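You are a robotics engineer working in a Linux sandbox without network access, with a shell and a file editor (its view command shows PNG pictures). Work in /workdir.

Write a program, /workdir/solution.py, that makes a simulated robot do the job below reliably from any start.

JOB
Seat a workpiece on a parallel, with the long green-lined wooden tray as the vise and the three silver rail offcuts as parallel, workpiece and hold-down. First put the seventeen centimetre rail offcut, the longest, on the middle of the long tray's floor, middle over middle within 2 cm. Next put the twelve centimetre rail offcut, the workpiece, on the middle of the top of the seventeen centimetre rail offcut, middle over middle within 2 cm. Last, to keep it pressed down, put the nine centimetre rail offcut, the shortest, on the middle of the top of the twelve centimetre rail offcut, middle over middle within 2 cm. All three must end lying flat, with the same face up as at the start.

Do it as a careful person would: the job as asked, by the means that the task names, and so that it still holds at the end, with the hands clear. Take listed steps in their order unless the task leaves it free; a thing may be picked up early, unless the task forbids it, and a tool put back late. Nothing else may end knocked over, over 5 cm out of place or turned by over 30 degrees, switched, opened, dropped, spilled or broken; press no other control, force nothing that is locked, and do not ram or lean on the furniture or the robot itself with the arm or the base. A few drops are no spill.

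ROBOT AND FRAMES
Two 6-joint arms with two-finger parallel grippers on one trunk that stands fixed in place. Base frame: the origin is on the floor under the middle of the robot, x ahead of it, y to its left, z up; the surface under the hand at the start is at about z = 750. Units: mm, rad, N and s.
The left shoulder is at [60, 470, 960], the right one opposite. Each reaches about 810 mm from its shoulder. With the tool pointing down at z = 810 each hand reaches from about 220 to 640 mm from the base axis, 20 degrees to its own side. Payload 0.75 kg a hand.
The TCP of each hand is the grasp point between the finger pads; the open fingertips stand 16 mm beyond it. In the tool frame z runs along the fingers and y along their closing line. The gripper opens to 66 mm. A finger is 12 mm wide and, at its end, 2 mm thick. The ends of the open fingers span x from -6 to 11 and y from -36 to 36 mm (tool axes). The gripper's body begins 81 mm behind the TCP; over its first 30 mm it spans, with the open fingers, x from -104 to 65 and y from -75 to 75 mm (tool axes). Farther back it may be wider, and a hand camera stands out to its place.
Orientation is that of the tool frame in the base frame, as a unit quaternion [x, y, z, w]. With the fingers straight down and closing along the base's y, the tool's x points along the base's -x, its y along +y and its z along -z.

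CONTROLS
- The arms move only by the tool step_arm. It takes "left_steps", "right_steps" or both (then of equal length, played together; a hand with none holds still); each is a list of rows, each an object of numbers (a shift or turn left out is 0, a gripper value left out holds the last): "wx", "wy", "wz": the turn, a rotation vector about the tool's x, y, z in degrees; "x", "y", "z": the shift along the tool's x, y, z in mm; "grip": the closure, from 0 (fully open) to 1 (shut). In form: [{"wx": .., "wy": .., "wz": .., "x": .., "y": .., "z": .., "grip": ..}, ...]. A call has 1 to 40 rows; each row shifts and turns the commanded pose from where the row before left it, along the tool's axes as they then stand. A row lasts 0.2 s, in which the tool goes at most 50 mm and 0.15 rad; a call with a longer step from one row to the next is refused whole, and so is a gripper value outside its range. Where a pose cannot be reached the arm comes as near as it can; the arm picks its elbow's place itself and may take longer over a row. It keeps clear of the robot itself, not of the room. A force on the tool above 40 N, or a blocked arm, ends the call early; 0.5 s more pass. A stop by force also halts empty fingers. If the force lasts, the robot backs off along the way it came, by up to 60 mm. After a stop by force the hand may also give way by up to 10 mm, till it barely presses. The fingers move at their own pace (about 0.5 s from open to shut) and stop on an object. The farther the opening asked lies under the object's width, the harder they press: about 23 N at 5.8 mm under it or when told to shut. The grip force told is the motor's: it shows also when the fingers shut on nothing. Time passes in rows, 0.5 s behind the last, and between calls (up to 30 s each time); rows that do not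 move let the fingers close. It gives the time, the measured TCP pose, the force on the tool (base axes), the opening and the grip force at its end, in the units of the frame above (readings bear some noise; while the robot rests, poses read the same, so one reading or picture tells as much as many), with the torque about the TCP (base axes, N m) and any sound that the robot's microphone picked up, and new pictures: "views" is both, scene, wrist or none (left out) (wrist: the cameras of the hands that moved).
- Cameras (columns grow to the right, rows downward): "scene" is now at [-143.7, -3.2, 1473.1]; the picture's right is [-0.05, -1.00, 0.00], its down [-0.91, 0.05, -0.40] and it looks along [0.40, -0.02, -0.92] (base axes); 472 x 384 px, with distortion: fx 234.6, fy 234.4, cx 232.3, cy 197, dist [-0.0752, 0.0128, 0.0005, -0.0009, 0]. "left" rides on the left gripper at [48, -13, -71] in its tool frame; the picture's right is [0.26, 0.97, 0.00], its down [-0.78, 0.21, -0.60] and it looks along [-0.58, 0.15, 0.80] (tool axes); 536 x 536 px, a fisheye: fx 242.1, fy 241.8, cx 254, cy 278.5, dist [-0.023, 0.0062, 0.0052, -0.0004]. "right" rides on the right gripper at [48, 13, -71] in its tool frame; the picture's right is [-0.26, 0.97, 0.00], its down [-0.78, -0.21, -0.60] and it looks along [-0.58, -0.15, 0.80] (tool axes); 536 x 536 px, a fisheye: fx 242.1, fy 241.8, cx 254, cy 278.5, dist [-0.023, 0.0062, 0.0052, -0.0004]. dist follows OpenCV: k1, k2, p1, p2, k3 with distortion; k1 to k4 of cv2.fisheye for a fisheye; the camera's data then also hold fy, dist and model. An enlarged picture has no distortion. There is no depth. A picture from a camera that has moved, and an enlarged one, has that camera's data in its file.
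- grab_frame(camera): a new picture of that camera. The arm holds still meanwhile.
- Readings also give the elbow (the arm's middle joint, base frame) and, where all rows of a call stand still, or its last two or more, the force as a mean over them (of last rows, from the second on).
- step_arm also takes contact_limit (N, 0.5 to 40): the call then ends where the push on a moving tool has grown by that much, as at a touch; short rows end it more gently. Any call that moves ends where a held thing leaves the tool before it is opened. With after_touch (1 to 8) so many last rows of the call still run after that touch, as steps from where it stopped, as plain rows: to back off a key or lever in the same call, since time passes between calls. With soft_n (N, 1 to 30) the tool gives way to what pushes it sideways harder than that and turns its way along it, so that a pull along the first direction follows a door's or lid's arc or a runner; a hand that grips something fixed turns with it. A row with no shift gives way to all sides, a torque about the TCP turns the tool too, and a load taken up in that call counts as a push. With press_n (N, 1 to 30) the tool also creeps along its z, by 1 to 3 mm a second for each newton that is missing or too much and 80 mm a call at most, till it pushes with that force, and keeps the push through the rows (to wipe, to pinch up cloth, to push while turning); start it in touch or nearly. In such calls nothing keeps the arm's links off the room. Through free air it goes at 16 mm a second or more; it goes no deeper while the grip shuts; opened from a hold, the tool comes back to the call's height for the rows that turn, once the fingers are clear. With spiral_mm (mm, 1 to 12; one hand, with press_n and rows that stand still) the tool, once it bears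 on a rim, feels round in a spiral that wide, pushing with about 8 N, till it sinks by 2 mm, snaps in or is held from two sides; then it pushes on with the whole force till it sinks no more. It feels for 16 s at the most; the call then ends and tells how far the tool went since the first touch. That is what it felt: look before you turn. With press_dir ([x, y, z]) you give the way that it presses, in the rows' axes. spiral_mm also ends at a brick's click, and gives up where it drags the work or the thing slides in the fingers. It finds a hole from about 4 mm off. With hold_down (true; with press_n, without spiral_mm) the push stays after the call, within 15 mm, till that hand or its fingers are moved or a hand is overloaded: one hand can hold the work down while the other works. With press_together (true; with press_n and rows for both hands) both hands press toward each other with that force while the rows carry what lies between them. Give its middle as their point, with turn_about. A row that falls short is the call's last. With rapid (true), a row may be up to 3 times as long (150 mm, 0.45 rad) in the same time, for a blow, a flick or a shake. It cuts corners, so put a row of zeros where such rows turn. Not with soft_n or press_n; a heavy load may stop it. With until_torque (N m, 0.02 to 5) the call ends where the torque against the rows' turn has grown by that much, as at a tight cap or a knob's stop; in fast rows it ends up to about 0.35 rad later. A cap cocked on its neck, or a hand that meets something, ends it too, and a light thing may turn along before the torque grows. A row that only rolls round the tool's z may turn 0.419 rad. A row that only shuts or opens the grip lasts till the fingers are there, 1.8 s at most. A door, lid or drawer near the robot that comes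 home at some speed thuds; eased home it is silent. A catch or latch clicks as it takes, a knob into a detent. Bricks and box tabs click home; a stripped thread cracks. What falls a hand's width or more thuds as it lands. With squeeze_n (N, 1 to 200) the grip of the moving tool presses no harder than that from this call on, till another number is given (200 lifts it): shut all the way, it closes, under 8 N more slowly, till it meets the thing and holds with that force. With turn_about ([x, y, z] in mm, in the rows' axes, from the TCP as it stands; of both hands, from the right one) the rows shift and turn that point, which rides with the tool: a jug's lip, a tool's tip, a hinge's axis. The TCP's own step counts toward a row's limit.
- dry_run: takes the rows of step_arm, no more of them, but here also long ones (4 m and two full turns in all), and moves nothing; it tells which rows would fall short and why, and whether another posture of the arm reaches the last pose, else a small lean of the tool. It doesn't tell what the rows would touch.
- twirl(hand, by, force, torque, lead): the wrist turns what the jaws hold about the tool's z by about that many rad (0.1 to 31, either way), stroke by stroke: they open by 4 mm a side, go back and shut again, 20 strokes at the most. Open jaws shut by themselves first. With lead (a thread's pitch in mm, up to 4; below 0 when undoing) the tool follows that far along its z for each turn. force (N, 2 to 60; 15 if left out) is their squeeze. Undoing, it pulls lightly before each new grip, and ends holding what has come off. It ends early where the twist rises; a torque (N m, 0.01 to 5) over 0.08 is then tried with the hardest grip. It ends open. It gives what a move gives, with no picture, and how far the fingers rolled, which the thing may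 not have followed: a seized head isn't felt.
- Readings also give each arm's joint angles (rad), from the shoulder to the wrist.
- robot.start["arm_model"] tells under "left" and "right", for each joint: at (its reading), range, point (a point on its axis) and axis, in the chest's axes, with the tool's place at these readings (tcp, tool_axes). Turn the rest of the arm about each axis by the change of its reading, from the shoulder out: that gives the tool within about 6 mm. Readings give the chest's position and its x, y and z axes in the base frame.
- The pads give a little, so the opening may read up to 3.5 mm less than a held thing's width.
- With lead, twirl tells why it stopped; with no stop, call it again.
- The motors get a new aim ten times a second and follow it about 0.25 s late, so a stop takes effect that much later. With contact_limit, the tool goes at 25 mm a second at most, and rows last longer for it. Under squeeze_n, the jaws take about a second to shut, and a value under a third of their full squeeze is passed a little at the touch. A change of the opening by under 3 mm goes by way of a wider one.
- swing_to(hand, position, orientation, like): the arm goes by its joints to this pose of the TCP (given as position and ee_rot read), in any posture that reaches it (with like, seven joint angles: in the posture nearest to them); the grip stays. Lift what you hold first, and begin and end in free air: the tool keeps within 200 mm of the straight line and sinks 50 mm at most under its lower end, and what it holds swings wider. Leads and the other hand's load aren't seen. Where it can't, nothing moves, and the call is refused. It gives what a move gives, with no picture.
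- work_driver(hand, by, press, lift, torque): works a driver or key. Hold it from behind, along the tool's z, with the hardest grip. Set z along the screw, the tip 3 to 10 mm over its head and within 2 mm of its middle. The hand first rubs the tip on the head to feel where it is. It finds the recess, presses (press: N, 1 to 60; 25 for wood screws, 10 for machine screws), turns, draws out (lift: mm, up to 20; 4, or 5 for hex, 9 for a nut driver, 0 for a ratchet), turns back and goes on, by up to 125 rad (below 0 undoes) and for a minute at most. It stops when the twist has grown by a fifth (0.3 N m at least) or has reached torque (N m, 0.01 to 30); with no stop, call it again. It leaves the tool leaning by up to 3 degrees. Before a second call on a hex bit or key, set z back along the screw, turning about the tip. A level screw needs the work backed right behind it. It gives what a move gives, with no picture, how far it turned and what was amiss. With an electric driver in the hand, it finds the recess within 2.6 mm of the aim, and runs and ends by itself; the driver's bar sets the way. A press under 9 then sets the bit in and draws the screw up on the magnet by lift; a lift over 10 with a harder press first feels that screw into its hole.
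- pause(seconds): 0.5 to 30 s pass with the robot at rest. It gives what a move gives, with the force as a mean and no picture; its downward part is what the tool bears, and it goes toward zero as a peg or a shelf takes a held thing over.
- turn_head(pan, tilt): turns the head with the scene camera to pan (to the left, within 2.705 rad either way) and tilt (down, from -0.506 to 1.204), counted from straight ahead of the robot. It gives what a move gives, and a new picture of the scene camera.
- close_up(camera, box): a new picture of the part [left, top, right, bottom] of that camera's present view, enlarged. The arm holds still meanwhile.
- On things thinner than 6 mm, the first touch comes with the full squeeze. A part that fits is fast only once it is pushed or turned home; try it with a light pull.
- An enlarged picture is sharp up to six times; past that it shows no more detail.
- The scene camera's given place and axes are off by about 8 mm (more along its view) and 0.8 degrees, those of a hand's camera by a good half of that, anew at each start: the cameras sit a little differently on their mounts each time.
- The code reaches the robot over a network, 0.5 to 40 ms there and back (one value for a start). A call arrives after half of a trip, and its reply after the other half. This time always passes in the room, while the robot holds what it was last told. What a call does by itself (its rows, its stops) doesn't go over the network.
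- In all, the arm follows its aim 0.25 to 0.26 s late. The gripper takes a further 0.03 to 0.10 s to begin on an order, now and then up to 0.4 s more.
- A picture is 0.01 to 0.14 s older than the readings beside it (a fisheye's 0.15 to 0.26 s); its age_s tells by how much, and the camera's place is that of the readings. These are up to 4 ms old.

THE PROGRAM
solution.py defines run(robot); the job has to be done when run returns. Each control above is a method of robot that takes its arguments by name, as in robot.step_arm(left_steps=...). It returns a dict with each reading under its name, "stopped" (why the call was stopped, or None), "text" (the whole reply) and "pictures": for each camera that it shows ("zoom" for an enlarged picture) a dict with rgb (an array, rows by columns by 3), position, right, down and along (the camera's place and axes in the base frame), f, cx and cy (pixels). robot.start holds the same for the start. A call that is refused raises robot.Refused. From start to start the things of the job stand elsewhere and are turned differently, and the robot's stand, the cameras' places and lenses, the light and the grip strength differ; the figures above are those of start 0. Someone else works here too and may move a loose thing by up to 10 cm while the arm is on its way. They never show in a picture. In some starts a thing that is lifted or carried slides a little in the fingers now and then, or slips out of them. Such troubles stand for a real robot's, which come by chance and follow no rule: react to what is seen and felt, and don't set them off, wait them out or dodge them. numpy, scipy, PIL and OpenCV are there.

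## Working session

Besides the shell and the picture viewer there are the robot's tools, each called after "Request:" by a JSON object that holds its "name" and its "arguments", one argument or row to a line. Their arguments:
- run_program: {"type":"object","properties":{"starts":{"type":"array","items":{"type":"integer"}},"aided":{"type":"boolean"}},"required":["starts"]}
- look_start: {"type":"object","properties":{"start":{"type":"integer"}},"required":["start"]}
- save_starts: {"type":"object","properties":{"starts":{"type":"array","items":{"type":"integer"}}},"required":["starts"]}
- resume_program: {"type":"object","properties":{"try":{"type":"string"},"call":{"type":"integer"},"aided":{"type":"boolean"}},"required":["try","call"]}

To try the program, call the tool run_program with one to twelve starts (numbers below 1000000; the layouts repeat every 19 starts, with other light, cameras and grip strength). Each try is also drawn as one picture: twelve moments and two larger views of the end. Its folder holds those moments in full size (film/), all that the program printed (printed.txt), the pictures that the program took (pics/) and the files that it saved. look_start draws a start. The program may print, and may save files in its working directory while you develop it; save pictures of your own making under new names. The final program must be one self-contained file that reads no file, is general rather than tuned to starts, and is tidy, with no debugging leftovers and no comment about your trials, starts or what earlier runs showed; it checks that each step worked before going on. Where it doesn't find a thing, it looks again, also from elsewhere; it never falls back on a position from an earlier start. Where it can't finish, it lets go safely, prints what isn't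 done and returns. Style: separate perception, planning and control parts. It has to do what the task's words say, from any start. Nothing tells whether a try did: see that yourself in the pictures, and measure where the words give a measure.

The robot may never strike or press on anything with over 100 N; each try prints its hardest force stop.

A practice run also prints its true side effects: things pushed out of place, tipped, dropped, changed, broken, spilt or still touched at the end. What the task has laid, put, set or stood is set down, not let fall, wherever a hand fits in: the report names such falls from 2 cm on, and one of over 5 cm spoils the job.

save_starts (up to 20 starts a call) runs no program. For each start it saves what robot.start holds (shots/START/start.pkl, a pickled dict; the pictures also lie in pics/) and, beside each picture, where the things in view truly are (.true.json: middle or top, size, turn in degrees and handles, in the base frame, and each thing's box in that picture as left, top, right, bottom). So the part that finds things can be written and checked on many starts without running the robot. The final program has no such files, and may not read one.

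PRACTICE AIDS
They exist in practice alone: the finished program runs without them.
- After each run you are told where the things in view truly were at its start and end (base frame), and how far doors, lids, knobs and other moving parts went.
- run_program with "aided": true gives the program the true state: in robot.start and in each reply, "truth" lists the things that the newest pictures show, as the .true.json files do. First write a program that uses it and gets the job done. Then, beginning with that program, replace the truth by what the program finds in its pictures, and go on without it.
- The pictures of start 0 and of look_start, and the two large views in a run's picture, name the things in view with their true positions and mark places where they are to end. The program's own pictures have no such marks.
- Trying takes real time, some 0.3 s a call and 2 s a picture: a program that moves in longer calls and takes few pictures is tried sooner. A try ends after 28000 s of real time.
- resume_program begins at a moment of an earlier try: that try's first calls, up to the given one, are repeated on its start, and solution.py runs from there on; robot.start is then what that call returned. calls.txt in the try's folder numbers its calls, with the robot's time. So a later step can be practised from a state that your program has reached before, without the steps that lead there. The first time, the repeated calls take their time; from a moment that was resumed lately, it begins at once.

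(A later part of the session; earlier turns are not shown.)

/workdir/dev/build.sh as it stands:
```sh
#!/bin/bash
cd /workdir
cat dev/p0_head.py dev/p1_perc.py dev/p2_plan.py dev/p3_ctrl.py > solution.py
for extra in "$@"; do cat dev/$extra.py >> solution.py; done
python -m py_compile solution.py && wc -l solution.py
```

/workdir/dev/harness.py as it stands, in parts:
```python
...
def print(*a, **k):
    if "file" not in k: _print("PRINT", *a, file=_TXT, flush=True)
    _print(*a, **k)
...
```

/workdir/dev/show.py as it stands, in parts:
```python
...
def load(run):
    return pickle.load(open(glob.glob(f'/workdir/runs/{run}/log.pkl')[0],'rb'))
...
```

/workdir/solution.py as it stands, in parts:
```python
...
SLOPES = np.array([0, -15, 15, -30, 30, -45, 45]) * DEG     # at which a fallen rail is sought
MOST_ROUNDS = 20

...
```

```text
start 60: the program ran to its end; ended at 334 s after 215 calls; force stops 0; side effects: none; picture: runs/034_start60/film.png
truly, at the start (base frame, mm): seventeen centimetre rail offcut middle [253.0, 27.0, 763.0], turned 0.0 degrees; capture tray top [376.0, -114.0, 755.0], turned -6.0 degrees; twelve centimetre rail offcut middle [263.0, -292.0, 763.0], turned -90.0 degrees; nine centimetre rail offcut middle [412.0, 327.0, 763.0], turned -90.0 degrees; capture tray middle [376.0, -114.0, 758.0], turned -6.0 degrees; clock minutes button middle [521.0, -209.0, 771.0], slid to -0.0 (shut 0.0, open 3.0); eraser middle [515.0, -135.0, 756.0], turned -15.0 degrees; clock start button middle [521.0, -248.0, 771.0], slid to -0.0 (shut 0.0, open 3.0); sponge middle [550.0, 265.0, 766.0]; clock rocker middle [569.0, -270.0, 813.0], turned to -6.0 degrees (shut -6.0, open 6.0); clock reset button middle [521.0, -287.0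, 771.0], slid to -0.0 (shut 0.0, open 3.0); score card middle [560.0, -40.0, 750.0], turned -86.0 degrees; chess clock middle [563.0, -270.0, 779.0], turned -90.0 degrees; clock power switch middle [521.0, -335.0, 772.0], slid to 14.0 (shut 0.0, open 14.0); weighing tray middle [430.0, 420.0, 758.0], turned -90.0 degrees; battery lid middle [610.0, -270.0, 778.0], turned to -0.0 degrees (shut 0.0, open 88.0)
truly, at the end (base frame, mm): seventeen centimetre rail offcut middle [378.0, -113.0, 768.0], turned -6.0 degrees; capture tray top [376.0, -114.0, 755.0], turned -6.0 degrees; twelve centimetre rail offcut middle [380.0, -110.0, 793.0], turned -6.0 degrees; nine centimetre rail offcut middle [382.0, -109.0, 818.0], turned 173.0 degrees; weighing tray middle [430.0, 420.0, 758.0], turned -90.0 degrees; clock power switch middle [521.0, -335.0, 772.0], slid to 14.0 (shut 0.0, open 14.0); clock reset button middle [521.0, -287.0, 771.0], slid to -0.0 (shut 0.0, open 3.0); clock rocker middle [569.0, -270.0, 813.0], turned to -6.0 degrees (shut -6.0, open 6.0); kitchen scale tare button middle [564.0, 365.0, 769.0], slid to -0.0 (shut 0.0, open 2.0); sponge middle [550.0, 265.0, 766.0]; chess clock middle [563.0, -270.0, 779.0], turned -90.0 degrees; capture tray middle [376.0, -114.0, 758.0], turned -6.0 degrees; black king middle [608.0, -563.0, 834.0], turned -96.0 degrees; battery lid middle [610.0, -270.0, 778.0], turned to -0.0 degrees (shut 0.0, open 88.0); eraser middle [515.0, -135.0, 756.0], turned -15.0 degrees; black pawn middle [663.0, -512.0, 813.0], turned -90.0 degrees
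truly, parts that move: clock minutes button slides from 0 (shut) to 3 (open) mm: -0 at the start, -0 to -0 on the way, -0 at the end; clock start button slides from 0 (shut) to 3 (open) mm: -0 at the start, -0 to -0 on the way, -0 at the end; clock rocker turns from -6 (shut) to 6 (open) degrees: -6 at the start, -6 to -6 on the way, -6 at the end; clock reset button slides from 0 (shut) to 3 (open) mm: -0 at the start, -0 to -0 on the way, -0 at the end; clock power switch slides from 0 (shut) to 14 (open) mm: 14 at the start, 14 to 14 on the way, 14 at the end; battery lid turns from 0 (shut) to 88 (open) degrees: -0 at the start, -0 to -0 on the way, -0 at the end; battery lid catch slides from 0 (shut) to 9 (open) mm: 0 at the start, 0 to 0 on the way, 0 at the end; kitchen scale tare button slides from 0 (shut) to 2 (open) mm: -0 at the start, -0 to -0 on the way, -0 at the end
Setback: the rail lies elsewhere now.
Setback: the rail has slid to the fingertips.
The three rails are stacked in the middle of the tray.

start 61: the program ran to its end; ended at 239 s after 150 calls; force stops 0; side effects: none; picture: runs/034_start61/film.png
truly, at the start (base frame, mm): seventeen centimetre rail offcut middle [235.0, -58.0, 763.0], turned 0.0 degrees; capture tray top [380.0, -50.0, 755.0], turned 0.0 degrees; twelve centimetre rail offcut middle [290.0, -374.0, 763.0], turned -90.0 degrees; nine centimetre rail offcut middle [267.0, 185.0, 763.0], turned -90.0 degrees; clock rocker middle [569.0, -320.0, 813.0], turned to -6.0 degrees (shut -6.0, open 6.0); clock reset button middle [521.0, -337.0, 771.0], slid to -0.0 (shut 0.0, open 3.0); clock power switch middle [521.0, -385.0, 772.0], slid to 14.0 (shut 0.0, open 14.0); clock start button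 middle [521.0, -298.0, 771.0], slid to -0.0 (shut 0.0, open 3.0); chess clock middle [563.0, -320.0, 779.0], turned -90.0 degrees; clock minutes button middle [521.0, -259.0, 771.0], slid to -0.0 (shut 0.0, open 3.0); battery lid catch middle [616.0, -358.0, 781.0], slid to 0.0 (shut 0.0, open 9.0); battery lid middle [610.0, -320.0, 778.0], turned to -0.0 degrees (shut 0.0, open 88.0); eraser middle [515.0, -185.0, 756.0], turned -15.0 degrees; capture tray middle [380.0, -50.0, 758.0], turned 0.0 degrees; black pawn middle [663.0, -562.0, 813.0], turned -90.0 degrees; black king middle [608.0, -613.0, 834.0], turned -96.0 degrees
truly, at the end (base frame, mm): seventeen centimetre rail offcut middle [383.0, -49.0, 768.0], turned -1.0 degrees; capture tray top [380.0, -50.0, 755.0], turned 0.0 degrees; twelve centimetre rail offcut middle [385.0, -46.0, 793.0], turned -1.0 degrees; nine centimetre rail offcut middle [385.0, -46.0, 818.0], turned -1.0 degrees; weighing tray middle [430.0, 370.0, 758.0], turned -90.0 degrees; clock rocker middle [569.0, -320.0, 813.0], turned to -6.0 degrees (shut -6.0, open 6.0); clock start button middle [521.0, -298.0, 771.0], slid to -0.0 (shut 0.0, open 3.0); clock minutes button middle [521.0, -259.0, 771.0], slid to -0.0 (shut 0.0, open 3.0); kitchen scale tare button middle [564.0, 315.0, 769.0], slid to -0.0 (shut 0.0, open 2.0); chess clock middle [563.0, -320.0, 779.0], turned -90.0 degrees; sponge middle [550.0, 215.0, 766.0]; battery lid middle [610.0, -320.0, 778.0], turned to -0.0 degrees (shut 0.0, open 88.0); eraser middle [515.0, -185.0, 756.0], turned -15.0 degrees; black king middle [608.0, -613.0, 834.0], turned -96.0 degrees; kitchen scale middle [650.0, 370.0, 759.0], turned -90.0 degrees
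truly, parts that move: clock rocker turns from -6 (shut) to 6 (open) degrees: -6 at the start, -6 to -6 on the way, -6 at the end; clock reset button slides from 0 (shut) to 3 (open) mm: -0 at the start, -0 to -0 on the way, -0 at the end; clock power switch slides from 0 (shut) to 14 (open) mm: 14 at the start, 14 to 14 on the way, 14 at the end; clock start button slides from 0 (shut) to 3 (open) mm: -0 at the start, -0 to -0 on the way, -0 at the end; clock minutes button slides from 0 (shut) to 3 (open) mm: -0 at the start, -0 to -0 on the way, -0 at the end; battery lid catch slides from 0 (shut) to 9 (open) mm: 0 at the start, 0 to 0 on the way, 0 at the end; battery lid turns from 0 (shut) to 88 (open) degrees: -0 at the start, -0 to -0 on the way, -0 at the end; kitchen scale tare button slides from 0 (shut) to 2 (open) mm: -0 at the start, -0 to -0 on the way, -0 at the end
Setback: the rail lies elsewhere now.
The three rails are stacked in the middle of the tray.
```

View /workdir/runs/034_start57/film.png

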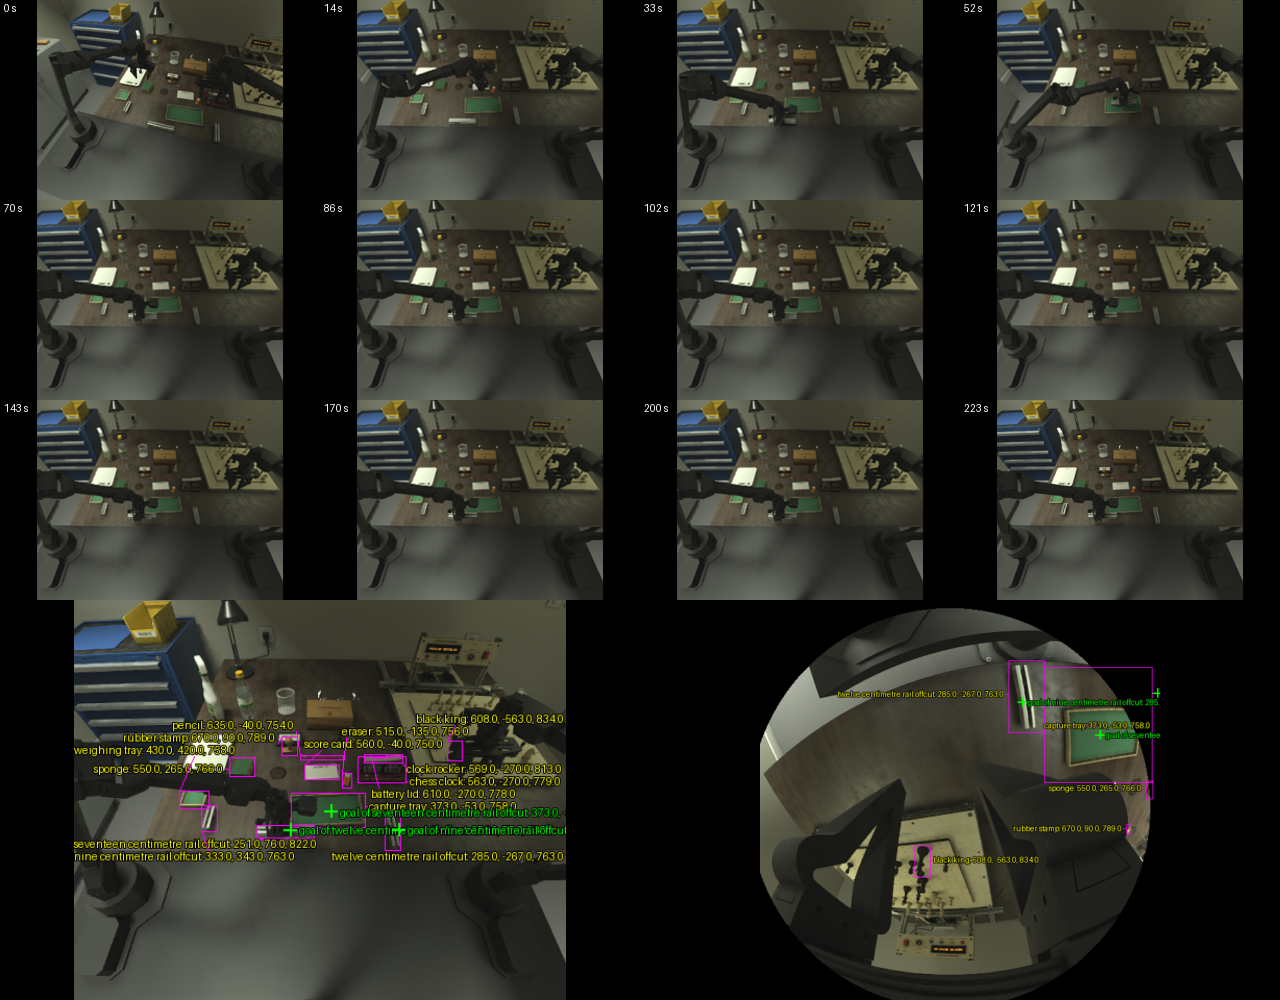

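```bash
cd /workdir; head -50 runs/034_start57/calls.txt | cut -c1-330; ls runs/034_start57/pics | head -40
```

```text
1 1.4 s swing_to
2 2.5 s step_arm
3 4.0 s swing_to
4 5.1 s step_arm
5 6.3 s turn_head
6 6.4 s close_up
7 8.2 s close_up
8 9.4 s close_up
9 14.3 s step_arm
10 15.0 s step_arm
11 17.7 s step_arm
12 18.4 s step_arm
13 19.1 s dry_run
14 21.4 s step_arm
15 23.1 s step_arm
16 23.9 s step_arm
17 24.3 s dry_run
18 25.9 s step_arm
19 27.2 s step_arm
20 28.5 s step_arm
21 29.2 s step_arm
22 31.3 s step_arm
23 32.9 s step_arm
24 34.2 s step_arm
25 34.9 s step_arm
26 36.6 s step_arm
27 38.4 s step_arm
28 39.1 s step_arm
29 40.6 s step_arm
30 41.3 s step_arm
31 46.0 s step_arm
32 46.7 s step_arm
33 48.6 s step_arm
34 50.3 s step_arm
35 51.6 s step_arm
36 52.8 s step_arm
37 54.9 s step_arm
38 60.0 s step_arm
39 61.1 s step_arm
40 62.5 s step_arm
41 64.0 s step_arm
42 65.1 s step_arm
43 66.4 s step_arm
44 68.0 s step_arm
45 69.1 s step_arm
46 70.4 s step_arm
47 71.9 s step_arm
48 73.1 s step_arm
49 74.4 s step_arm
50 75.9 s step_arm
000_left.json
000_left.png
000_right.json
000_right.png
000_scene.json
000_scene.png
006_scene.json
006_scene.png
007_zoom.json
007_zoom.png
008_zoom.json
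008_zoom.png
009_zoom.json
009_zoom.png
012_left.json
012_left.png
014_left.json
014_left.png
019_left.json
019_left.png
025_left.json
025_left.png
030_left.json
030_left.png
036_left.json
036_left.png
039_left.json
039_left.png
```

```bash
cd /workdir; mkdir -p dev/old/v9; cp solution.py dev/old/v9/solution_clean.py; dev/build.sh harness; sed -i 's/^MOST_ROUNDS = 20/MOST_ROUNDS = 3/' solution.py
```

```text
1590 solution.py
```

Request:
{"name": "run_program", "arguments": {
  "starts": [57],
  "aided": true
}}

```text
start 57: the program ran to its end; ended at 145 s after 97 calls; force stops 0; side effects: none; picture: runs/035_start57/film.png
truly, at the start (base frame, mm): seventeen centimetre rail offcut middle [246.0, 83.0, 763.0], turned 0.0 degrees; capture tray top [373.0, -53.0, 755.0], turned 3.0 degrees; twelve centimetre rail offcut middle [285.0, -267.0, 763.0], turned -90.0 degrees; nine centimetre rail offcut middle [333.0, 343.0, 763.0], turned -90.0 degrees; sponge middle [550.0, 265.0, 766.0]; kitchen scale tare button middle [564.0, 365.0, 769.0], slid to -0.0 (shut 0.0, open 2.0); weighing tray middle [430.0, 420.0, 758.0], turned -90.0 degrees; capture tray middle [373.0, -53.0, 758.0], turned 3.0 degrees; clock minutes button middle [521.0, -209.0, 771.0], slid to -0.0 (shut 0.0, open 3.0); eraser middle [515.0, -135.0, 756.0], turned -15.0 degrees; clock start button middle [521.0, -248.0, 771.0], slid to -0.0 (shut 0.0, open 3.0); clock rocker middle [569.0, -270.0, 813.0], turned to -6.0 degrees (shut -6.0, open 6.0); rubber stamp middle [670.0, 90.0, 789.0], turned -80.0 degrees; kitchen scale middle [650.0, 420.0, 759.0], turned -90.0 degrees; score card middle [560.0, -40.0, 750.0], turned -86.0 degrees; chess clock middle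 [563.0, -270.0, 779.0], turned -90.0 degrees
truly, at the end (base frame, mm): seventeen centimetre rail offcut middle [373.0, -51.0, 768.0], turned 4.0 degrees; capture tray top [373.0, -53.0, 755.0], turned 3.0 degrees; twelve centimetre rail offcut middle [373.0, -50.0, 793.0], turned 4.0 degrees; nine centimetre rail offcut middle [333.0, 343.0, 763.0], turned -90.0 degrees; weighing tray middle [430.0, 420.0, 758.0], turned -90.0 degrees; clock rocker middle [569.0, -270.0, 813.0], turned to -6.0 degrees (shut -6.0, open 6.0); kitchen scale tare button middle [564.0, 365.0, 769.0], slid to -0.0 (shut 0.0, open 2.0); sponge middle [550.0, 265.0, 766.0]; chess clock middle [563.0, -270.0, 779.0], turned -90.0 degrees; black king middle [608.0, -563.0, 834.0], turned -96.0 degrees; battery lid middle [610.0, -270.0, 778.0], turned to -0.0 degrees (shut 0.0, open 88.0); eraser middle [515.0, -135.0, 756.0], turned -15.0 degrees; black pawn middle [663.0, -512.0, 813.0], turned -90.0 degrees; kitchen scale middle [650.0, 420.0, 759.0], turned -90.0 degrees; capture tray middle [373.0, -53.0, 758.0], turned 3.0 degrees
truly, parts that move: kitchen scale tare button slides from 0 (shut) to 2 (open) mm: -0 at the start, -0 to -0 on the way, -0 at the end; clock minutes button slides from 0 (shut) to 3 (open) mm: -0 at the start, -0 to -0 on the way, -0 at the end; clock start button slides from 0 (shut) to 3 (open) mm: -0 at the start, -0 to -0 on the way, -0 at the end; clock rocker turns from -6 (shut) to 6 (open) degrees: -6 at the start, -6 to -6 on the way, -6 at the end; battery lid turns from 0 (shut) to 88 (open) degrees: -0 at the start, -0 to -0 on the way, -0 at the end; clock reset button slides from 0 (shut) to 3 (open) mm: -0 at the start, -0 to -0 on the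 way, -0 at the end; battery lid catch slides from 0 (shut) to 9 (open) mm: 0 at the start, 0 to 0 on the way, 0 at the end; clock power switch slides from 0 (shut) to 14 (open) mm: 14 at the start, 14 to 14 on the way, 14 at the end
Setback: the rail lies elsewhere now.
Not done: the 90 mm rail is not seated.
170l10 170r0 120r0 calls 97 pics 24 t 145 real 239
```

```bash
cd /workdir; cat > dev/state.py <<'EOF'
def run(robot):
    s = robot.start
    print("STATE", s.get("stopped"))
    for k in ("left_position", "left_ee_rot", "left_wrist_force", "left_width", "left_finger_force", "left_joint angles", "right_position", "right_width"):
        print(" ", k, s.get(k))
    reply = robot.step_arm(left_steps=[{}], views="both")
    for thing in reply["truth"]:
        if "rail" in thing["name"] or "capture" in thing["name"]:
            print("CHECK", thing["name"].split()[0], thing.get("centre"), "yaw", thing.get("yaw"), "tilt", thing.get("tilt"))
    print(reply["left_position"], reply["left_wrist_force"])
EOF
cp dev/state.py solution.py; for f in runs/034_start57/pics/0{30,36,39}_left.json; do python -c "
import json,sys; d=json.load(open('$f')); print('$f', d.get('position'), {k:v for k,v in d.items() if k in ('t','age_s')})"; done
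```

```text
runs/034_start57/pics/030_left.json [233.2, 139.1, 830.6] {'age_s': 0.201}
runs/034_start57/pics/036_left.json [231.9, 140.6, 870.1] {'age_s': 0.229}
runs/034_start57/pics/039_left.json [353.7, 50.5, 875.8] {'age_s': 0.203}
```

Request:
{"name": "resume_program", "arguments": {
  "try": "034_start57",
  "call": 36,
  "aided": true
}}

```text
start 57: the program ran to its end; ended at 53 s after 1 calls; force stops 1, the hardest at 40 N; side effects: rail offcut is still touched; picture: runs/036_start57/film.png
truly, at the start (base frame, mm): seventeen centimetre rail offcut middle [246.0, 83.0, 763.0], turned 0.0 degrees; capture tray top [373.0, -53.0, 755.0], turned 3.0 degrees; twelve centimetre rail offcut middle [285.0, -267.0, 763.0], turned -90.0 degrees; nine centimetre rail offcut middle [333.0, 343.0, 763.0], turned -90.0 degrees; sponge middle [550.0, 265.0, 766.0]; kitchen scale tare button middle [564.0, 365.0, 769.0], slid to -0.0 (shut 0.0, open 2.0); weighing tray middle [430.0, 420.0, 758.0], turned -90.0 degrees; capture tray middle [373.0, -53.0, 758.0], turned 3.0 degrees; clock minutes button middle [521.0, -209.0, 771.0], slid to -0.0 (shut 0.0, open 3.0); eraser middle [515.0, -135.0, 756.0], turned -15.0 degrees; clock start button middle [521.0, -248.0, 771.0], slid to -0.0 (shut 0.0, open 3.0); clock rocker middle [569.0, -270.0, 813.0], turned to -6.0 degrees (shut -6.0, open 6.0); rubber stamp middle [670.0, 90.0, 789.0], turned -80.0 degrees; kitchen scale middle [650.0, 420.0, 759.0], turned -90.0 degrees; score card middle [560.0, -40.0, 750.0], turned -86.0 degrees; chess clock middle [563.0, -270.0, 779.0], turned -90.0 degrees
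truly, at the end (base frame, mm): seventeen centimetre rail offcut middle [372.0, -54.0, 779.0], turned 3.0 degrees; capture tray top [373.0, -53.0, 755.0], turned 3.0 degrees; twelve centimetre rail offcut middle [285.0, -267.0, 763.0], turned -90.0 degrees; nine centimetre rail offcut middle [333.0, 343.0, 763.0], turned -90.0 degrees; capture tray middle [373.0, -53.0, 758.0], turned 3.0 degrees; score card middle [560.0, -40.0, 750.0], turned -86.0 degrees; pencil middle [635.0, -40.0, 754.0], turned -96.0 degrees; chess clock middle [563.0, -270.0, 779.0], turned -90.0 degrees; clock rocker middle [569.0, -270.0, 813.0], turned to -6.0 degrees (shut -6.0, open 6.0); battery lid middle [610.0, -270.0, 778.0], turned to -0.0 degrees (shut 0.0, open 88.0); rubber stamp middle [670.0, 90.0, 789.0], turned -80.0 degrees; black queen middle [725.0, -120.0, 788.0], turned -90.0 degrees; sponge middle [550.0, 265.0, 766.0]; white queen middle [740.0, -170.0, 788.0], turned -90.0 degrees; ink pad lid middle [739.0, 95.0, 769.0], turned to -0.0 degrees (shut 0.0, open 130.0); ink pad middle [739.0, 95.0, 757.0], turned -90.0 degrees
truly, parts that move: kitchen scale tare button slides from 0 (shut) to 2 (open) mm: -0 at the start, -0 to -0 on the way, -0 at the end; clock minutes button slides from 0 (shut) to 3 (open) mm: -0 at the start, -0 to -0 on the way, -0 at the end; clock start button slides from 0 (shut) to 3 (open) mm: -0 at the start, -0 to -0 on the way, -0 at the end; clock rocker turns from -6 (shut) to 6 (open) degrees: -6 at the start, -6 to -6 on the way, -6 at the end; battery lid turns from 0 (shut) to 88 (open) degrees: -0 at the start, -0 to -0 on the way, -0 at the end; ink pad lid turns from 0 (shut) to 130 (open) degrees: -0 at the start, -0 to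 -0 on the way, -0 at the end
STATE None
  left_position [371.4, -58.5, 787.6]
  left_ee_rot [0.69, 0.718, -0.06, 0.065]
  left_wrist_force [6.5, -8.6, 0.2]
  left_width 24.9
  left_finger_force 7.7
  left_joint angles [1.011, 1.058, 0.0, 0.75, 0.093, 1.178, -0.548]
  right_position [299.5, -400.1, 1025.4]
  right_width 40.0
CHECK seventeen [372.0, -54.0, 779.0] yaw 3.0 tilt 1
CHECK capture None yaw 3.0 tilt None
CHECK twelve [285.0, -267.0, 763.0] yaw -90.0 tilt 0
CHECK nine [333.0, 343.0, 763.0] yaw -90.0 tilt 0
CHECK capture [373.0, -53.0, 758.0] yaw 3.0 tilt 0
[371.4, -58.5, 787.5] [5.2, -9.7, -0.8]
```

```bash
cd /workdir; cat > dev/state.py <<'EOF'
def run(robot):
    s = robot.start
    print("STATE", s.get("text"))
EOF
cp dev/state.py solution.py; ls runs/036_start57 runs/036_start57/pics | head -30
```

```text
runs/036_start57:
calls.txt
film
film.png
pics
printed.txt
solution.py

runs/036_start57/pics:
046_left.json
046_left.png
046_scene.json
046_scene.png
```

Request:
{"name": "resume_program", "arguments": {
  "try": "034_start57",
  "call": 35
}}

```text
start 57: the program ran to its end; ended at 52 s after 0 calls; force stops 1, the hardest at 40 N; side effects: rail offcut is still touched; picture: runs/037_start57/film.png
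truly, at the start (base frame, mm): seventeen centimetre rail offcut middle [246.0, 83.0, 763.0], turned 0.0 degrees; capture tray top [373.0, -53.0, 755.0], turned 3.0 degrees; twelve centimetre rail offcut middle [285.0, -267.0, 763.0], turned -90.0 degrees; nine centimetre rail offcut middle [333.0, 343.0, 763.0], turned -90.0 degrees; sponge middle [550.0, 265.0, 766.0]; kitchen scale tare button middle [564.0, 365.0, 769.0], slid to -0.0 (shut 0.0, open 2.0); weighing tray middle [430.0, 420.0, 758.0], turned -90.0 degrees; capture tray middle [373.0, -53.0, 758.0], turned 3.0 degrees; clock minutes button middle [521.0, -209.0, 771.0], slid to -0.0 (shut 0.0, open 3.0); eraser middle [515.0, -135.0, 756.0], turned -15.0 degrees; clock start button middle [521.0, -248.0, 771.0], slid to -0.0 (shut 0.0, open 3.0); clock rocker middle [569.0, -270.0, 813.0], turned to -6.0 degrees (shut -6.0, open 6.0); rubber stamp middle [670.0, 90.0, 789.0], turned -80.0 degrees; kitchen scale middle [650.0, 420.0, 759.0], turned -90.0 degrees; score card middle [560.0, -40.0, 750.0], turned -86.0 degrees; chess clock middle [563.0, -270.0, 779.0], turned -90.0 degrees
truly, at the end (base frame, mm): seventeen centimetre rail offcut middle [373.0, -54.0, 779.0], turned 3.0 degrees; capture tray top [373.0, -53.0, 755.0], turned 3.0 degrees; twelve centimetre rail offcut middle [285.0, -267.0, 763.0], turned -90.0 degrees; nine centimetre rail offcut middle [333.0, 343.0, 763.0], turned -90.0 degrees; capture tray middle [373.0, -53.0, 758.0], turned 3.0 degrees; eraser middle [515.0, -135.0, 756.0], turned -15.0 degrees; score card middle [560.0, -40.0, 750.0], turned -86.0 degrees; clock minutes button middle [521.0, -209.0, 771.0], slid to -0.0 (shut 0.0, open 3.0); pencil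 middle [635.0, -40.0, 754.0], turned -96.0 degrees; chess clock middle [563.0, -270.0, 779.0], turned -90.0 degrees; clock rocker middle [569.0, -270.0, 813.0], turned to -6.0 degrees (shut -6.0, open 6.0); battery lid middle [610.0, -270.0, 778.0], turned to -0.0 degrees (shut 0.0, open 88.0); rubber stamp middle [670.0, 90.0, 789.0], turned -80.0 degrees; black queen middle [725.0, -120.0, 788.0], turned -90.0 degrees; sponge middle [550.0, 265.0, 766.0]; white queen middle [740.0, -170.0, 788.0], turned -90.0 degrees
truly, parts that move: kitchen scale tare button slides from 0 (shut) to 2 (open) mm: -0 at the start, -0 to -0 on the way, -0 at the end; clock minutes button slides from 0 (shut) to 3 (open) mm: -0 at the start, -0 to -0 on the way, -0 at the end; clock start button slides from 0 (shut) to 3 (open) mm: -0 at the start, -0 to -0 on the way, -0 at the end; clock rocker turns from -6 (shut) to 6 (open) degrees: -6 at the start, -6 to -6 on the way, -6 at the end; battery lid turns from 0 (shut) to 88 (open) degrees: -0 at the start, -0 to -0 on the way, -0 at the end
STATE t: 51.6
left_position: [371.5, -58.6, 787.9]
left_ee_rot: [0.69, 0.718, -0.061, 0.066]
left_wrist_force: [7.5, -10.2, 0.2]
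left_mean force: [14.97, -24.43, -6.47]
left_wrist_torque: [0.25, 0.22, -0.01]
left_width: 24.9
left_finger_force: 7.7
left_joint angles: [1.011, 1.058, 0.0, 0.75, 0.093, 1.178, -0.548]
left_elbow: [212.5, 226.1, 1056.0]
right_position: [299.6, -400.1, 1025.5]
right_ee_rot: [0.002, 1.0, -0.003, -0.009]
right_wrist_force: [2.9, 2.1, 4.3]
right_mean force: [1.26, 0.48, 0.0]
right_wrist_torque: [-0.12, 0.34, -0.01]
right_width: 40.0
right_finger_force: 0.2
right_joint angles: [0.283, -0.342, 0.0, 2.037, 0.0, 1.464, 0.286]
right_elbow: [17.7, -482.2, 1263.7]
left joints allow a turn about the tool's z of: [2.443, -3.491]
chest position: [0.0, 0.1, 960.2]
chest axes: [[1.0, 0.0, 0.0], [0.0, 1.0, 0.0], [0.0, 0.0, 1.0]]
head pan, tilt: [0.0, 0.948]
stops so far: 1, the hardest at 40 N
stopped in row 4 (left hand): the force on the tool passed its limit at 40 N (the readings are from after the stop); the commanded pose is now the measured one
```

Request:
{"name": "resume_program", "arguments": {
  "try": "034_start57",
  "call": 34
}}

```text
start 57: the program ran to its end; ended at 50 s after 0 calls; force stops 0; side effects: rail offcut is still touched; picture: runs/038_start57/film.png
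truly, at the start (base frame, mm): seventeen centimetre rail offcut middle [246.0, 83.0, 763.0], turned 0.0 degrees; capture tray top [373.0, -53.0, 755.0], turned 3.0 degrees; twelve centimetre rail offcut middle [285.0, -267.0, 763.0], turned -90.0 degrees; nine centimetre rail offcut middle [333.0, 343.0, 763.0], turned -90.0 degrees; sponge middle [550.0, 265.0, 766.0]; kitchen scale tare button middle [564.0, 365.0, 769.0], slid to -0.0 (shut 0.0, open 2.0); weighing tray middle [430.0, 420.0, 758.0], turned -90.0 degrees; capture tray middle [373.0, -53.0, 758.0], turned 3.0 degrees; clock minutes button middle [521.0, -209.0, 771.0], slid to -0.0 (shut 0.0, open 3.0); eraser middle [515.0, -135.0, 756.0], turned -15.0 degrees; clock start button middle [521.0, -248.0, 771.0], slid to -0.0 (shut 0.0, open 3.0); clock rocker middle [569.0, -270.0, 813.0], turned to -6.0 degrees (shut -6.0, open 6.0); rubber stamp middle [670.0, 90.0, 789.0], turned -80.0 degrees; kitchen scale middle [650.0, 420.0, 759.0], turned -90.0 degrees; score card middle [560.0, -40.0, 750.0], turned -86.0 degrees; chess clock middle [563.0, -270.0, 779.0], turned -90.0 degrees
truly, at the end (base frame, mm): seventeen centimetre rail offcut middle [371.0, -51.0, 777.0], turned 3.0 degrees; capture tray top [373.0, -53.0, 755.0], turned 3.0 degrees; twelve centimetre rail offcut middle [285.0, -267.0, 763.0], turned -90.0 degrees; nine centimetre rail offcut middle [333.0, 343.0, 763.0], turned -90.0 degrees; capture tray middle [373.0, -53.0, 758.0], turned 3.0 degrees; eraser middle [515.0, -135.0, 756.0], turned -15.0 degrees; score card middle [560.0, -40.0, 750.0], turned -86.0 degrees; clock minutes button middle [521.0, -209.0, 771.0], slid to -0.0 (shut 0.0, open 3.0); pencil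 middle [635.0, -40.0, 754.0], turned -96.0 degrees; chess clock middle [563.0, -270.0, 779.0], turned -90.0 degrees; clock rocker middle [569.0, -270.0, 813.0], turned to -6.0 degrees (shut -6.0, open 6.0); battery lid middle [610.0, -270.0, 778.0], turned to -0.0 degrees (shut 0.0, open 88.0); rubber stamp middle [670.0, 90.0, 789.0], turned -80.0 degrees; black queen middle [725.0, -120.0, 788.0], turned -90.0 degrees; sponge middle [550.0, 265.0, 766.0]; white queen middle [740.0, -170.0, 788.0], turned -90.0 degrees
truly, parts that move: kitchen scale tare button slides from 0 (shut) to 2 (open) mm: -0 at the start, -0 to -0 on the way, -0 at the end; clock minutes button slides from 0 (shut) to 3 (open) mm: -0 at the start, -0 to -0 on the way, -0 at the end; clock start button slides from 0 (shut) to 3 (open) mm: -0 at the start, -0 to -0 on the way, -0 at the end; clock rocker turns from -6 (shut) to 6 (open) degrees: -6 at the start, -6 to -6 on the way, -6 at the end; battery lid turns from 0 (shut) to 88 (open) degrees: -0 at the start, -0 to -0 on the way, -0 at the end
STATE t: 50.3
left_position: [370.2, -55.9, 785.3]
left_ee_rot: [0.691, 0.718, -0.057, 0.058]
left_wrist_force: [-12.0, 20.1, 3.2]
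left_mean force: [-11.46, 17.79, 3.05]
left_wrist_torque: [0.32, 0.15, -0.07]
left_width: 24.9
left_finger_force: 7.7
left_joint angles: [1.011, 1.063, 0.0, 0.749, 0.089, 1.192, -0.55]
left_elbow: [212.5, 225.1, 1055.0]
right_position: [299.5, -400.1, 1025.5]
right_ee_rot: [0.002, 1.0, -0.003, -0.009]
right_wrist_force: [1.3, 1.0, 0.4]
right_mean force: [1.25, 0.53, -0.19]
right_wrist_torque: [-0.01, -0.04, 0.0]
right_width: 40.0
right_finger_force: 0.2
right_joint angles: [0.283, -0.342, 0.0, 2.037, 0.0, 1.464, 0.286]
right_elbow: [17.7, -482.2, 1263.7]
left joints allow a turn about the tool's z of: [2.443, -3.491]
chest position: [0.0, 0.1, 960.2]
chest axes: [[1.0, 0.0, 0.0], [0.0, 1.0, 0.0], [0.0, 0.0, 1.0]]
head pan, tilt: [0.0, 0.948]
```

```bash
cd /workdir; cat dev/p0_head.py dev/p1_perc.py dev/p2_plan.py dev/p3_ctrl.py > solution.py; cat >> solution.py <<'EOF'

def run(robot):
    np.set_printoptions(precision=1, suppress=True, linewidth=200)
    first = robot.start
    print("keys", [k for k in first if "model" in k])
    def show(tag, r):
        print(tag, r["left_position"], r["left_wrist_force"], r["left_joint angles"], r["stopped"])
    def up(r, dz):
        R = Rotation.from_quat(r["left_ee_rot"]).as_matrix()
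        v = R.T @ np.array([0, 0, dz])
        return robot.step_arm(left_steps=[dict(x=v[0]/4, y=v[1]/4, z=v[2]/4)] * 4 + [{}] * 3, views="none")
    show("start", first)
    r = robot.pause(seconds=3); show("pause", r)
    for dz in (20, 20, -20, -20, 20, 20):
        r = up(r, dz); show(f"dz {dz}", r)
    goal = np.array(first["left_position"]) + (0, 0, 40)
    r = robot.swing_to(hand="left", position=goal.tolist(), orientation=first["left_ee_rot"]); show(f"swing {goal}", r)
    for dz in (20, -20, 20, -20):
        r = up(r, dz); show(f"dz {dz}", r)
EOF
python - <<'EOF'
import re,glob,collections
import numpy as np
rows=[]
for f in glob.glob('/workdir/runs/0[23]*/trace.txt'):
    for l in open(f):
        m=re.search(r'el(\d\.\d+) F(\d+)',l)
        if m and 'feel' not in l: rows.append((float(m.group(1)),float(m.group(2))))
a=np.array(rows)
for lo in np.arange(0.5,2.2,0.1):
    s=a[(a[:,0]>=lo)&(a[:,0]<lo+0.1),1]
    if len(s): print(f"{lo:.1f} n{len(s)} med {np.median(s):.0f} p90 {np.percentile(s,90):.0f} max {s.max():.0f}")
EOF
```

```text
0.6 n5 med 32 p90 34 max 35
0.7 n42 med 26 p90 32 max 33
0.8 n212 med 25 p90 30 max 35
0.9 n328 med 23 p90 28 max 33
1.0 n237 med 21 p90 27 max 30
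1.1 n189 med 20 p90 24 max 27
1.2 n161 med 19 p90 23 max 26
1.3 n201 med 16 p90 22 max 24
1.4 n226 med 16 p90 21 max 26
1.5 n301 med 14 p90 20 max 26
1.6 n166 med 11 p90 19 max 28
1.7 n201 med 14 p90 18 max 29
1.8 n243 med 12 p90 17 max 18
1.9 n222 med 10 p90 16 max 18
2.0 n106 med 8 p90 16 max 17
2.1 n121 med 10 p90 15 max 17
```

Request:
{"name": "resume_program", "arguments": {
  "try": "034_start57",
  "call": 35
}}

```text
start 57: the program ran to its end; ended at 75 s after 12 calls; force stops 1, the hardest at 40 N; side effects: rail offcut is still touched; picture: runs/039_start57/film.png
truly, at the start (base frame, mm): seventeen centimetre rail offcut middle [246.0, 83.0, 763.0], turned 0.0 degrees; capture tray top [373.0, -53.0, 755.0], turned 3.0 degrees; twelve centimetre rail offcut middle [285.0, -267.0, 763.0], turned -90.0 degrees; nine centimetre rail offcut middle [333.0, 343.0, 763.0], turned -90.0 degrees; sponge middle [550.0, 265.0, 766.0]; kitchen scale tare button middle [564.0, 365.0, 769.0], slid to -0.0 (shut 0.0, open 2.0); weighing tray middle [430.0, 420.0, 758.0], turned -90.0 degrees; capture tray middle [373.0, -53.0, 758.0], turned 3.0 degrees; clock minutes button middle [521.0, -209.0, 771.0], slid to -0.0 (shut 0.0, open 3.0); eraser middle [515.0, -135.0, 756.0], turned -15.0 degrees; clock start button middle [521.0, -248.0, 771.0], slid to -0.0 (shut 0.0, open 3.0); clock rocker middle [569.0, -270.0, 813.0], turned to -6.0 degrees (shut -6.0, open 6.0); rubber stamp middle [670.0, 90.0, 789.0], turned -80.0 degrees; kitchen scale middle [650.0, 420.0, 759.0], turned -90.0 degrees; score card middle [560.0, -40.0, 750.0], turned -86.0 degrees; chess clock middle [563.0, -270.0, 779.0], turned -90.0 degrees
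truly, at the end (base frame, mm): seventeen centimetre rail offcut middle [371.0, -51.0, 803.0], turned 3.0 degrees; capture tray top [373.0, -53.0, 755.0], turned 3.0 degrees; twelve centimetre rail offcut middle [285.0, -267.0, 763.0], turned -90.0 degrees; nine centimetre rail offcut middle [333.0, 343.0, 763.0], turned -90.0 degrees; capture tray middle [373.0, -53.0, 758.0], turned 3.0 degrees; eraser middle [515.0, -135.0, 756.0], turned -15.0 degrees; score card middle [560.0, -40.0, 750.0], turned -86.0 degrees; pencil middle [635.0, -40.0, 754.0], turned -96.0 degrees; clock rocker middle [569.0, -270.0, 813.0], turned to -6.0 degrees (shut -6.0, open 6.0); chess clock middle [563.0, -270.0, 779.0], turned -90.0 degrees; battery lid middle [610.0, -270.0, 778.0], turned to -0.0 degrees (shut 0.0, open 88.0); rubber stamp middle [670.0, 90.0, 789.0], turned -80.0 degrees; black queen middle [725.0, -120.0, 788.0], turned -90.0 degrees; sponge middle [550.0, 265.0, 766.0]; white queen middle [740.0, -170.0, 788.0], turned -90.0 degrees; ink pad lid middle [739.0, 95.0, 769.0], turned to -0.0 degrees (shut 0.0, open 130.0)
truly, parts that move: kitchen scale tare button slides from 0 (shut) to 2 (open) mm: -0 at the start, -0 to -0 on the way, -0 at the end; clock minutes button slides from 0 (shut) to 3 (open) mm: -0 at the start, -0 to -0 on the way, -0 at the end; clock start button slides from 0 (shut) to 3 (open) mm: -0 at the start, -0 to -0 on the way, -0 at the end; clock rocker turns from -6 (shut) to 6 (open) degrees: -6 at the start, -6 to -6 on the way, -6 at the end; battery lid turns from 0 (shut) to 88 (open) degrees: -0 at the start, -0 to -0 on the way, -0 at the end; ink pad lid turns from 0 (shut) to 130 (open) degrees: -0 at the start, -0 to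 -0 on the way, -0 at the end
keys ['arm_model']
start [371.5, -58.6, 787.9] [7.5, -10.2, 0.2] [1.011, 1.058, 0.0, 0.75, 0.093, 1.178, -0.548] stopped in row 4 (left hand): the force on the tool passed its limit at 40 N (the readings are from after the stop); the commanded pose is now the measured one
pause [371.1, -58.7, 787.2] [4.4, -6.3, -0.7] [1.011, 1.058, 0.0, 0.752, 0.093, 1.176, -0.548] None
dz 20 [368.6, -54.5, 790.4] [0.6, -0.5, -7.3] [1.011, 1.058, 0.0, 0.74, 0.091, 1.218, -0.546] None
dz 20 [367.3, -52.5, 803.4] [-0.9, 2.0, -10.5] [1.011, 1.04, 0.0, 0.728, 0.091, 1.258, -0.543] None
dz -20 [371.0, -57.8, 803.7] [11.6, -18.4, -2.2] [1.011, 1.04, 0.0, 0.731, 0.091, 1.223, -0.543] None
dz -20 [372.9, -61.2, 798.6] [1.7, -2.3, 2.8] [1.011, 1.042, 0.0, 0.749, 0.091, 1.178, -0.546] None
dz 20 [370.3, -57.3, 801.8] [-12.6, 20.6, -3.5] [1.011, 1.042, 0.0, 0.737, 0.091, 1.22, -0.546] None
dz 20 [367.7, -53.3, 805.2] [-3.2, 6.1, -9.8] [1.011, 1.04, 0.0, 0.726, 0.091, 1.258, -0.543] None
swing [371.5 -58.6 827.9] [367.4, -53.1, 805.5] [-6.4, 11.2, -2.8] [1.011, 1.038, 0.0, 0.724, 0.091, 1.262, -0.543] None
dz 20 [365.3, -50.0, 810.7] [-4.9, 7.3, -8.0] [1.011, 1.038, 0.0, 0.709, 0.091, 1.304, -0.543] None
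dz -20 [368.5, -54.5, 808.6] [9.6, -16.9, 0.4] [1.011, 1.038, 0.0, 0.717, 0.091, 1.264, -0.543] None
dz 20 [366.0, -51.1, 814.4] [-6.0, 9.9, -8.1] [1.011, 1.037, 0.0, 0.698, 0.091, 1.309, -0.543] None
dz -20 [369.5, -55.7, 811.8] [7.4, -12.0, 2.3] [1.011, 1.037, 0.0, 0.709, 0.091, 1.267, -0.543] None
```

```bash
cd /workdir; dev/build.sh harness; sed -i 's/^MOST_ROUNDS = 20/MOST_ROUNDS = 1/' solution.py; grep '^   c' runs/035_start57/trace.txt | cut -c1-170 | head -12
```

```text
1590 solution.py
   c2 l jaws 40.0 -> 40.0 N0.2 at [ 302.5  399.  1024.5]
   c4 r jaws 40.0 -> 39.8 N0.1 at [ 300.5 -399.2 1023.8]
   c9 t14 l at [370.1 -27.  938. ] err [ 0.2 -0.1  4.3] dq [ -2  -1 -13   4  14   0] fr [-29  21   2   6] w40.0 el0.97 F27 
   c11 t17 l at [266.1  65.5 929.2] err [-0.2 -0.  -0.8] dq [  1  -4   9   0 -12   2] fr [-26  19  -2   4] w40.0 el1.53 F21 
   c14 t21 l at [247.2  94.7 881.2] err [1.3 0.6 1.4] dq [-3 -6  5  0 -6  0] fr [-23  18  -4   4] w40.0 el1.91 F17 
   c14 l jaws 40.0 -> 40.0 N0.0 at [247.2  94.7 881.2]
   c15 t23 l at [245.2  84.2 825.7] err [-0.5 -0.4  0. ] dq [ 1 -2  5  5 -9 -8] fr [-22  19  -6   3] w40.0 el1.93 F7 
   c17 t26 l at [243.9 105.  922.4] err [-1.2  2.5 -2.5] dq [ 0  1  6 -1  3 -4] fr [-22  19  -6   3] w40.0 el1.88 F10 feel
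   c18 l jaws 40.0 -> 40.0 N0.1 at [ 307.2  398.6 1021.7]
   c19 t31 r at [387.5 -41.2 934.7] err [ 0.1 -0.7  2.1] dq [ -2 -10  10   2  -8  -4] fr [-23  23 -12   9] w39.8 el1.07 F21 
   c21 t34 r at [268.6  23.4 930.5] err [-2.   2.4  0.5] dq [  5   9 -17   1  10   6] fr [-26  22  -6   8] w39.8 el0.95 F24 
   c24 t38 r at [253.9 -12.1 882.9] err [-1.1 -1.5  0.5] dq [ 0 -7 12  3 -5 -1] fr [-23  19 -11   5] w39.8 el1.34 F13 
```

Request:
{"name": "run_program", "arguments": {
  "starts": [57],
  "aided": true
}}

```text
start 57: the program ran to its end; ended at 69 s after 48 calls; force stops 0; side effects: none; picture: runs/040_start57/film.png
truly, at the start (base frame, mm): seventeen centimetre rail offcut middle [246.0, 83.0, 763.0], turned 0.0 degrees; capture tray top [373.0, -53.0, 755.0], turned 3.0 degrees; twelve centimetre rail offcut middle [285.0, -267.0, 763.0], turned -90.0 degrees; nine centimetre rail offcut middle [333.0, 343.0, 763.0], turned -90.0 degrees; sponge middle [550.0, 265.0, 766.0]; kitchen scale tare button middle [564.0, 365.0, 769.0], slid to -0.0 (shut 0.0, open 2.0); weighing tray middle [430.0, 420.0, 758.0], turned -90.0 degrees; capture tray middle [373.0, -53.0, 758.0], turned 3.0 degrees; clock minutes button middle [521.0, -209.0, 771.0], slid to -0.0 (shut 0.0, open 3.0); eraser middle [515.0, -135.0, 756.0], turned -15.0 degrees; clock start button middle [521.0, -248.0, 771.0], slid to -0.0 (shut 0.0, open 3.0); clock rocker middle [569.0, -270.0, 813.0], turned to -6.0 degrees (shut -6.0, open 6.0); rubber stamp middle [670.0, 90.0, 789.0], turned -80.0 degrees; kitchen scale middle [650.0, 420.0, 759.0], turned -90.0 degrees; score card middle [560.0, -40.0, 750.0], turned -86.0 degrees; chess clock middle [563.0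, -270.0, 779.0], turned -90.0 degrees
truly, at the end (base frame, mm): seventeen centimetre rail offcut middle [373.0, -58.0, 768.0], turned 3.0 degrees; capture tray top [373.0, -53.0, 755.0], turned 3.0 degrees; twelve centimetre rail offcut middle [285.0, -267.0, 763.0], turned -90.0 degrees; nine centimetre rail offcut middle [333.0, 343.0, 763.0], turned -90.0 degrees; weighing tray middle [430.0, 420.0, 758.0], turned -90.0 degrees; clock power switch middle [521.0, -335.0, 772.0], slid to 14.0 (shut 0.0, open 14.0); clock reset button middle [521.0, -287.0, 771.0], slid to -0.0 (shut 0.0, open 3.0); clock rocker middle [569.0, -270.0, 813.0], turned to -6.0 degrees (shut -6.0, open 6.0); kitchen scale tare button middle [564.0, 365.0, 769.0], slid to -0.0 (shut 0.0, open 2.0); clock start button middle [521.0, -248.0, 771.0], slid to -0.0 (shut 0.0, open 3.0); sponge middle [550.0, 265.0, 766.0]; chess clock middle [563.0, -270.0, 779.0], turned -90.0 degrees; black king middle [608.0, -563.0, 834.0], turned -96.0 degrees; battery lid middle [610.0, -270.0, 778.0], turned to -0.0 degrees (shut 0.0, open 88.0); kitchen scale middle [650.0, 420.0, 759.0], turned -90.0 degrees; eraser middle [515.0, -135.0, 756.0], turned -15.0 degrees
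truly, parts that move: kitchen scale tare button slides from 0 (shut) to 2 (open) mm: -0 at the start, -0 to -0 on the way, -0 at the end; clock minutes button slides from 0 (shut) to 3 (open) mm: -0 at the start, -0 to -0 on the way, -0 at the end; clock start button slides from 0 (shut) to 3 (open) mm: -0 at the start, -0 to -0 on the way, -0 at the end; clock rocker turns from -6 (shut) to 6 (open) degrees: -6 at the start, -6 to -6 on the way, -6 at the end; battery lid turns from 0 (shut) to 88 (open) degrees: -0 at the start, -0 to -0 on the way, -0 at the end; clock reset button slides from 0 (shut) to 3 (open) mm: -0 at the start, -0 to -0 on the way, -0 at the end; battery lid catch slides from 0 (shut) to 9 (open) mm: 0 at the start, 0 to 0 on the way, 0 at the end; clock power switch slides from 0 (shut) to 14 (open) mm: 14 at the start, 14 to 14 on the way, 14 at the end
Not done: the 120 mm rail is not seated.
Not done: the 90 mm rail is not seated.
170l10 calls 48 pics 13 t 69 real 144
```

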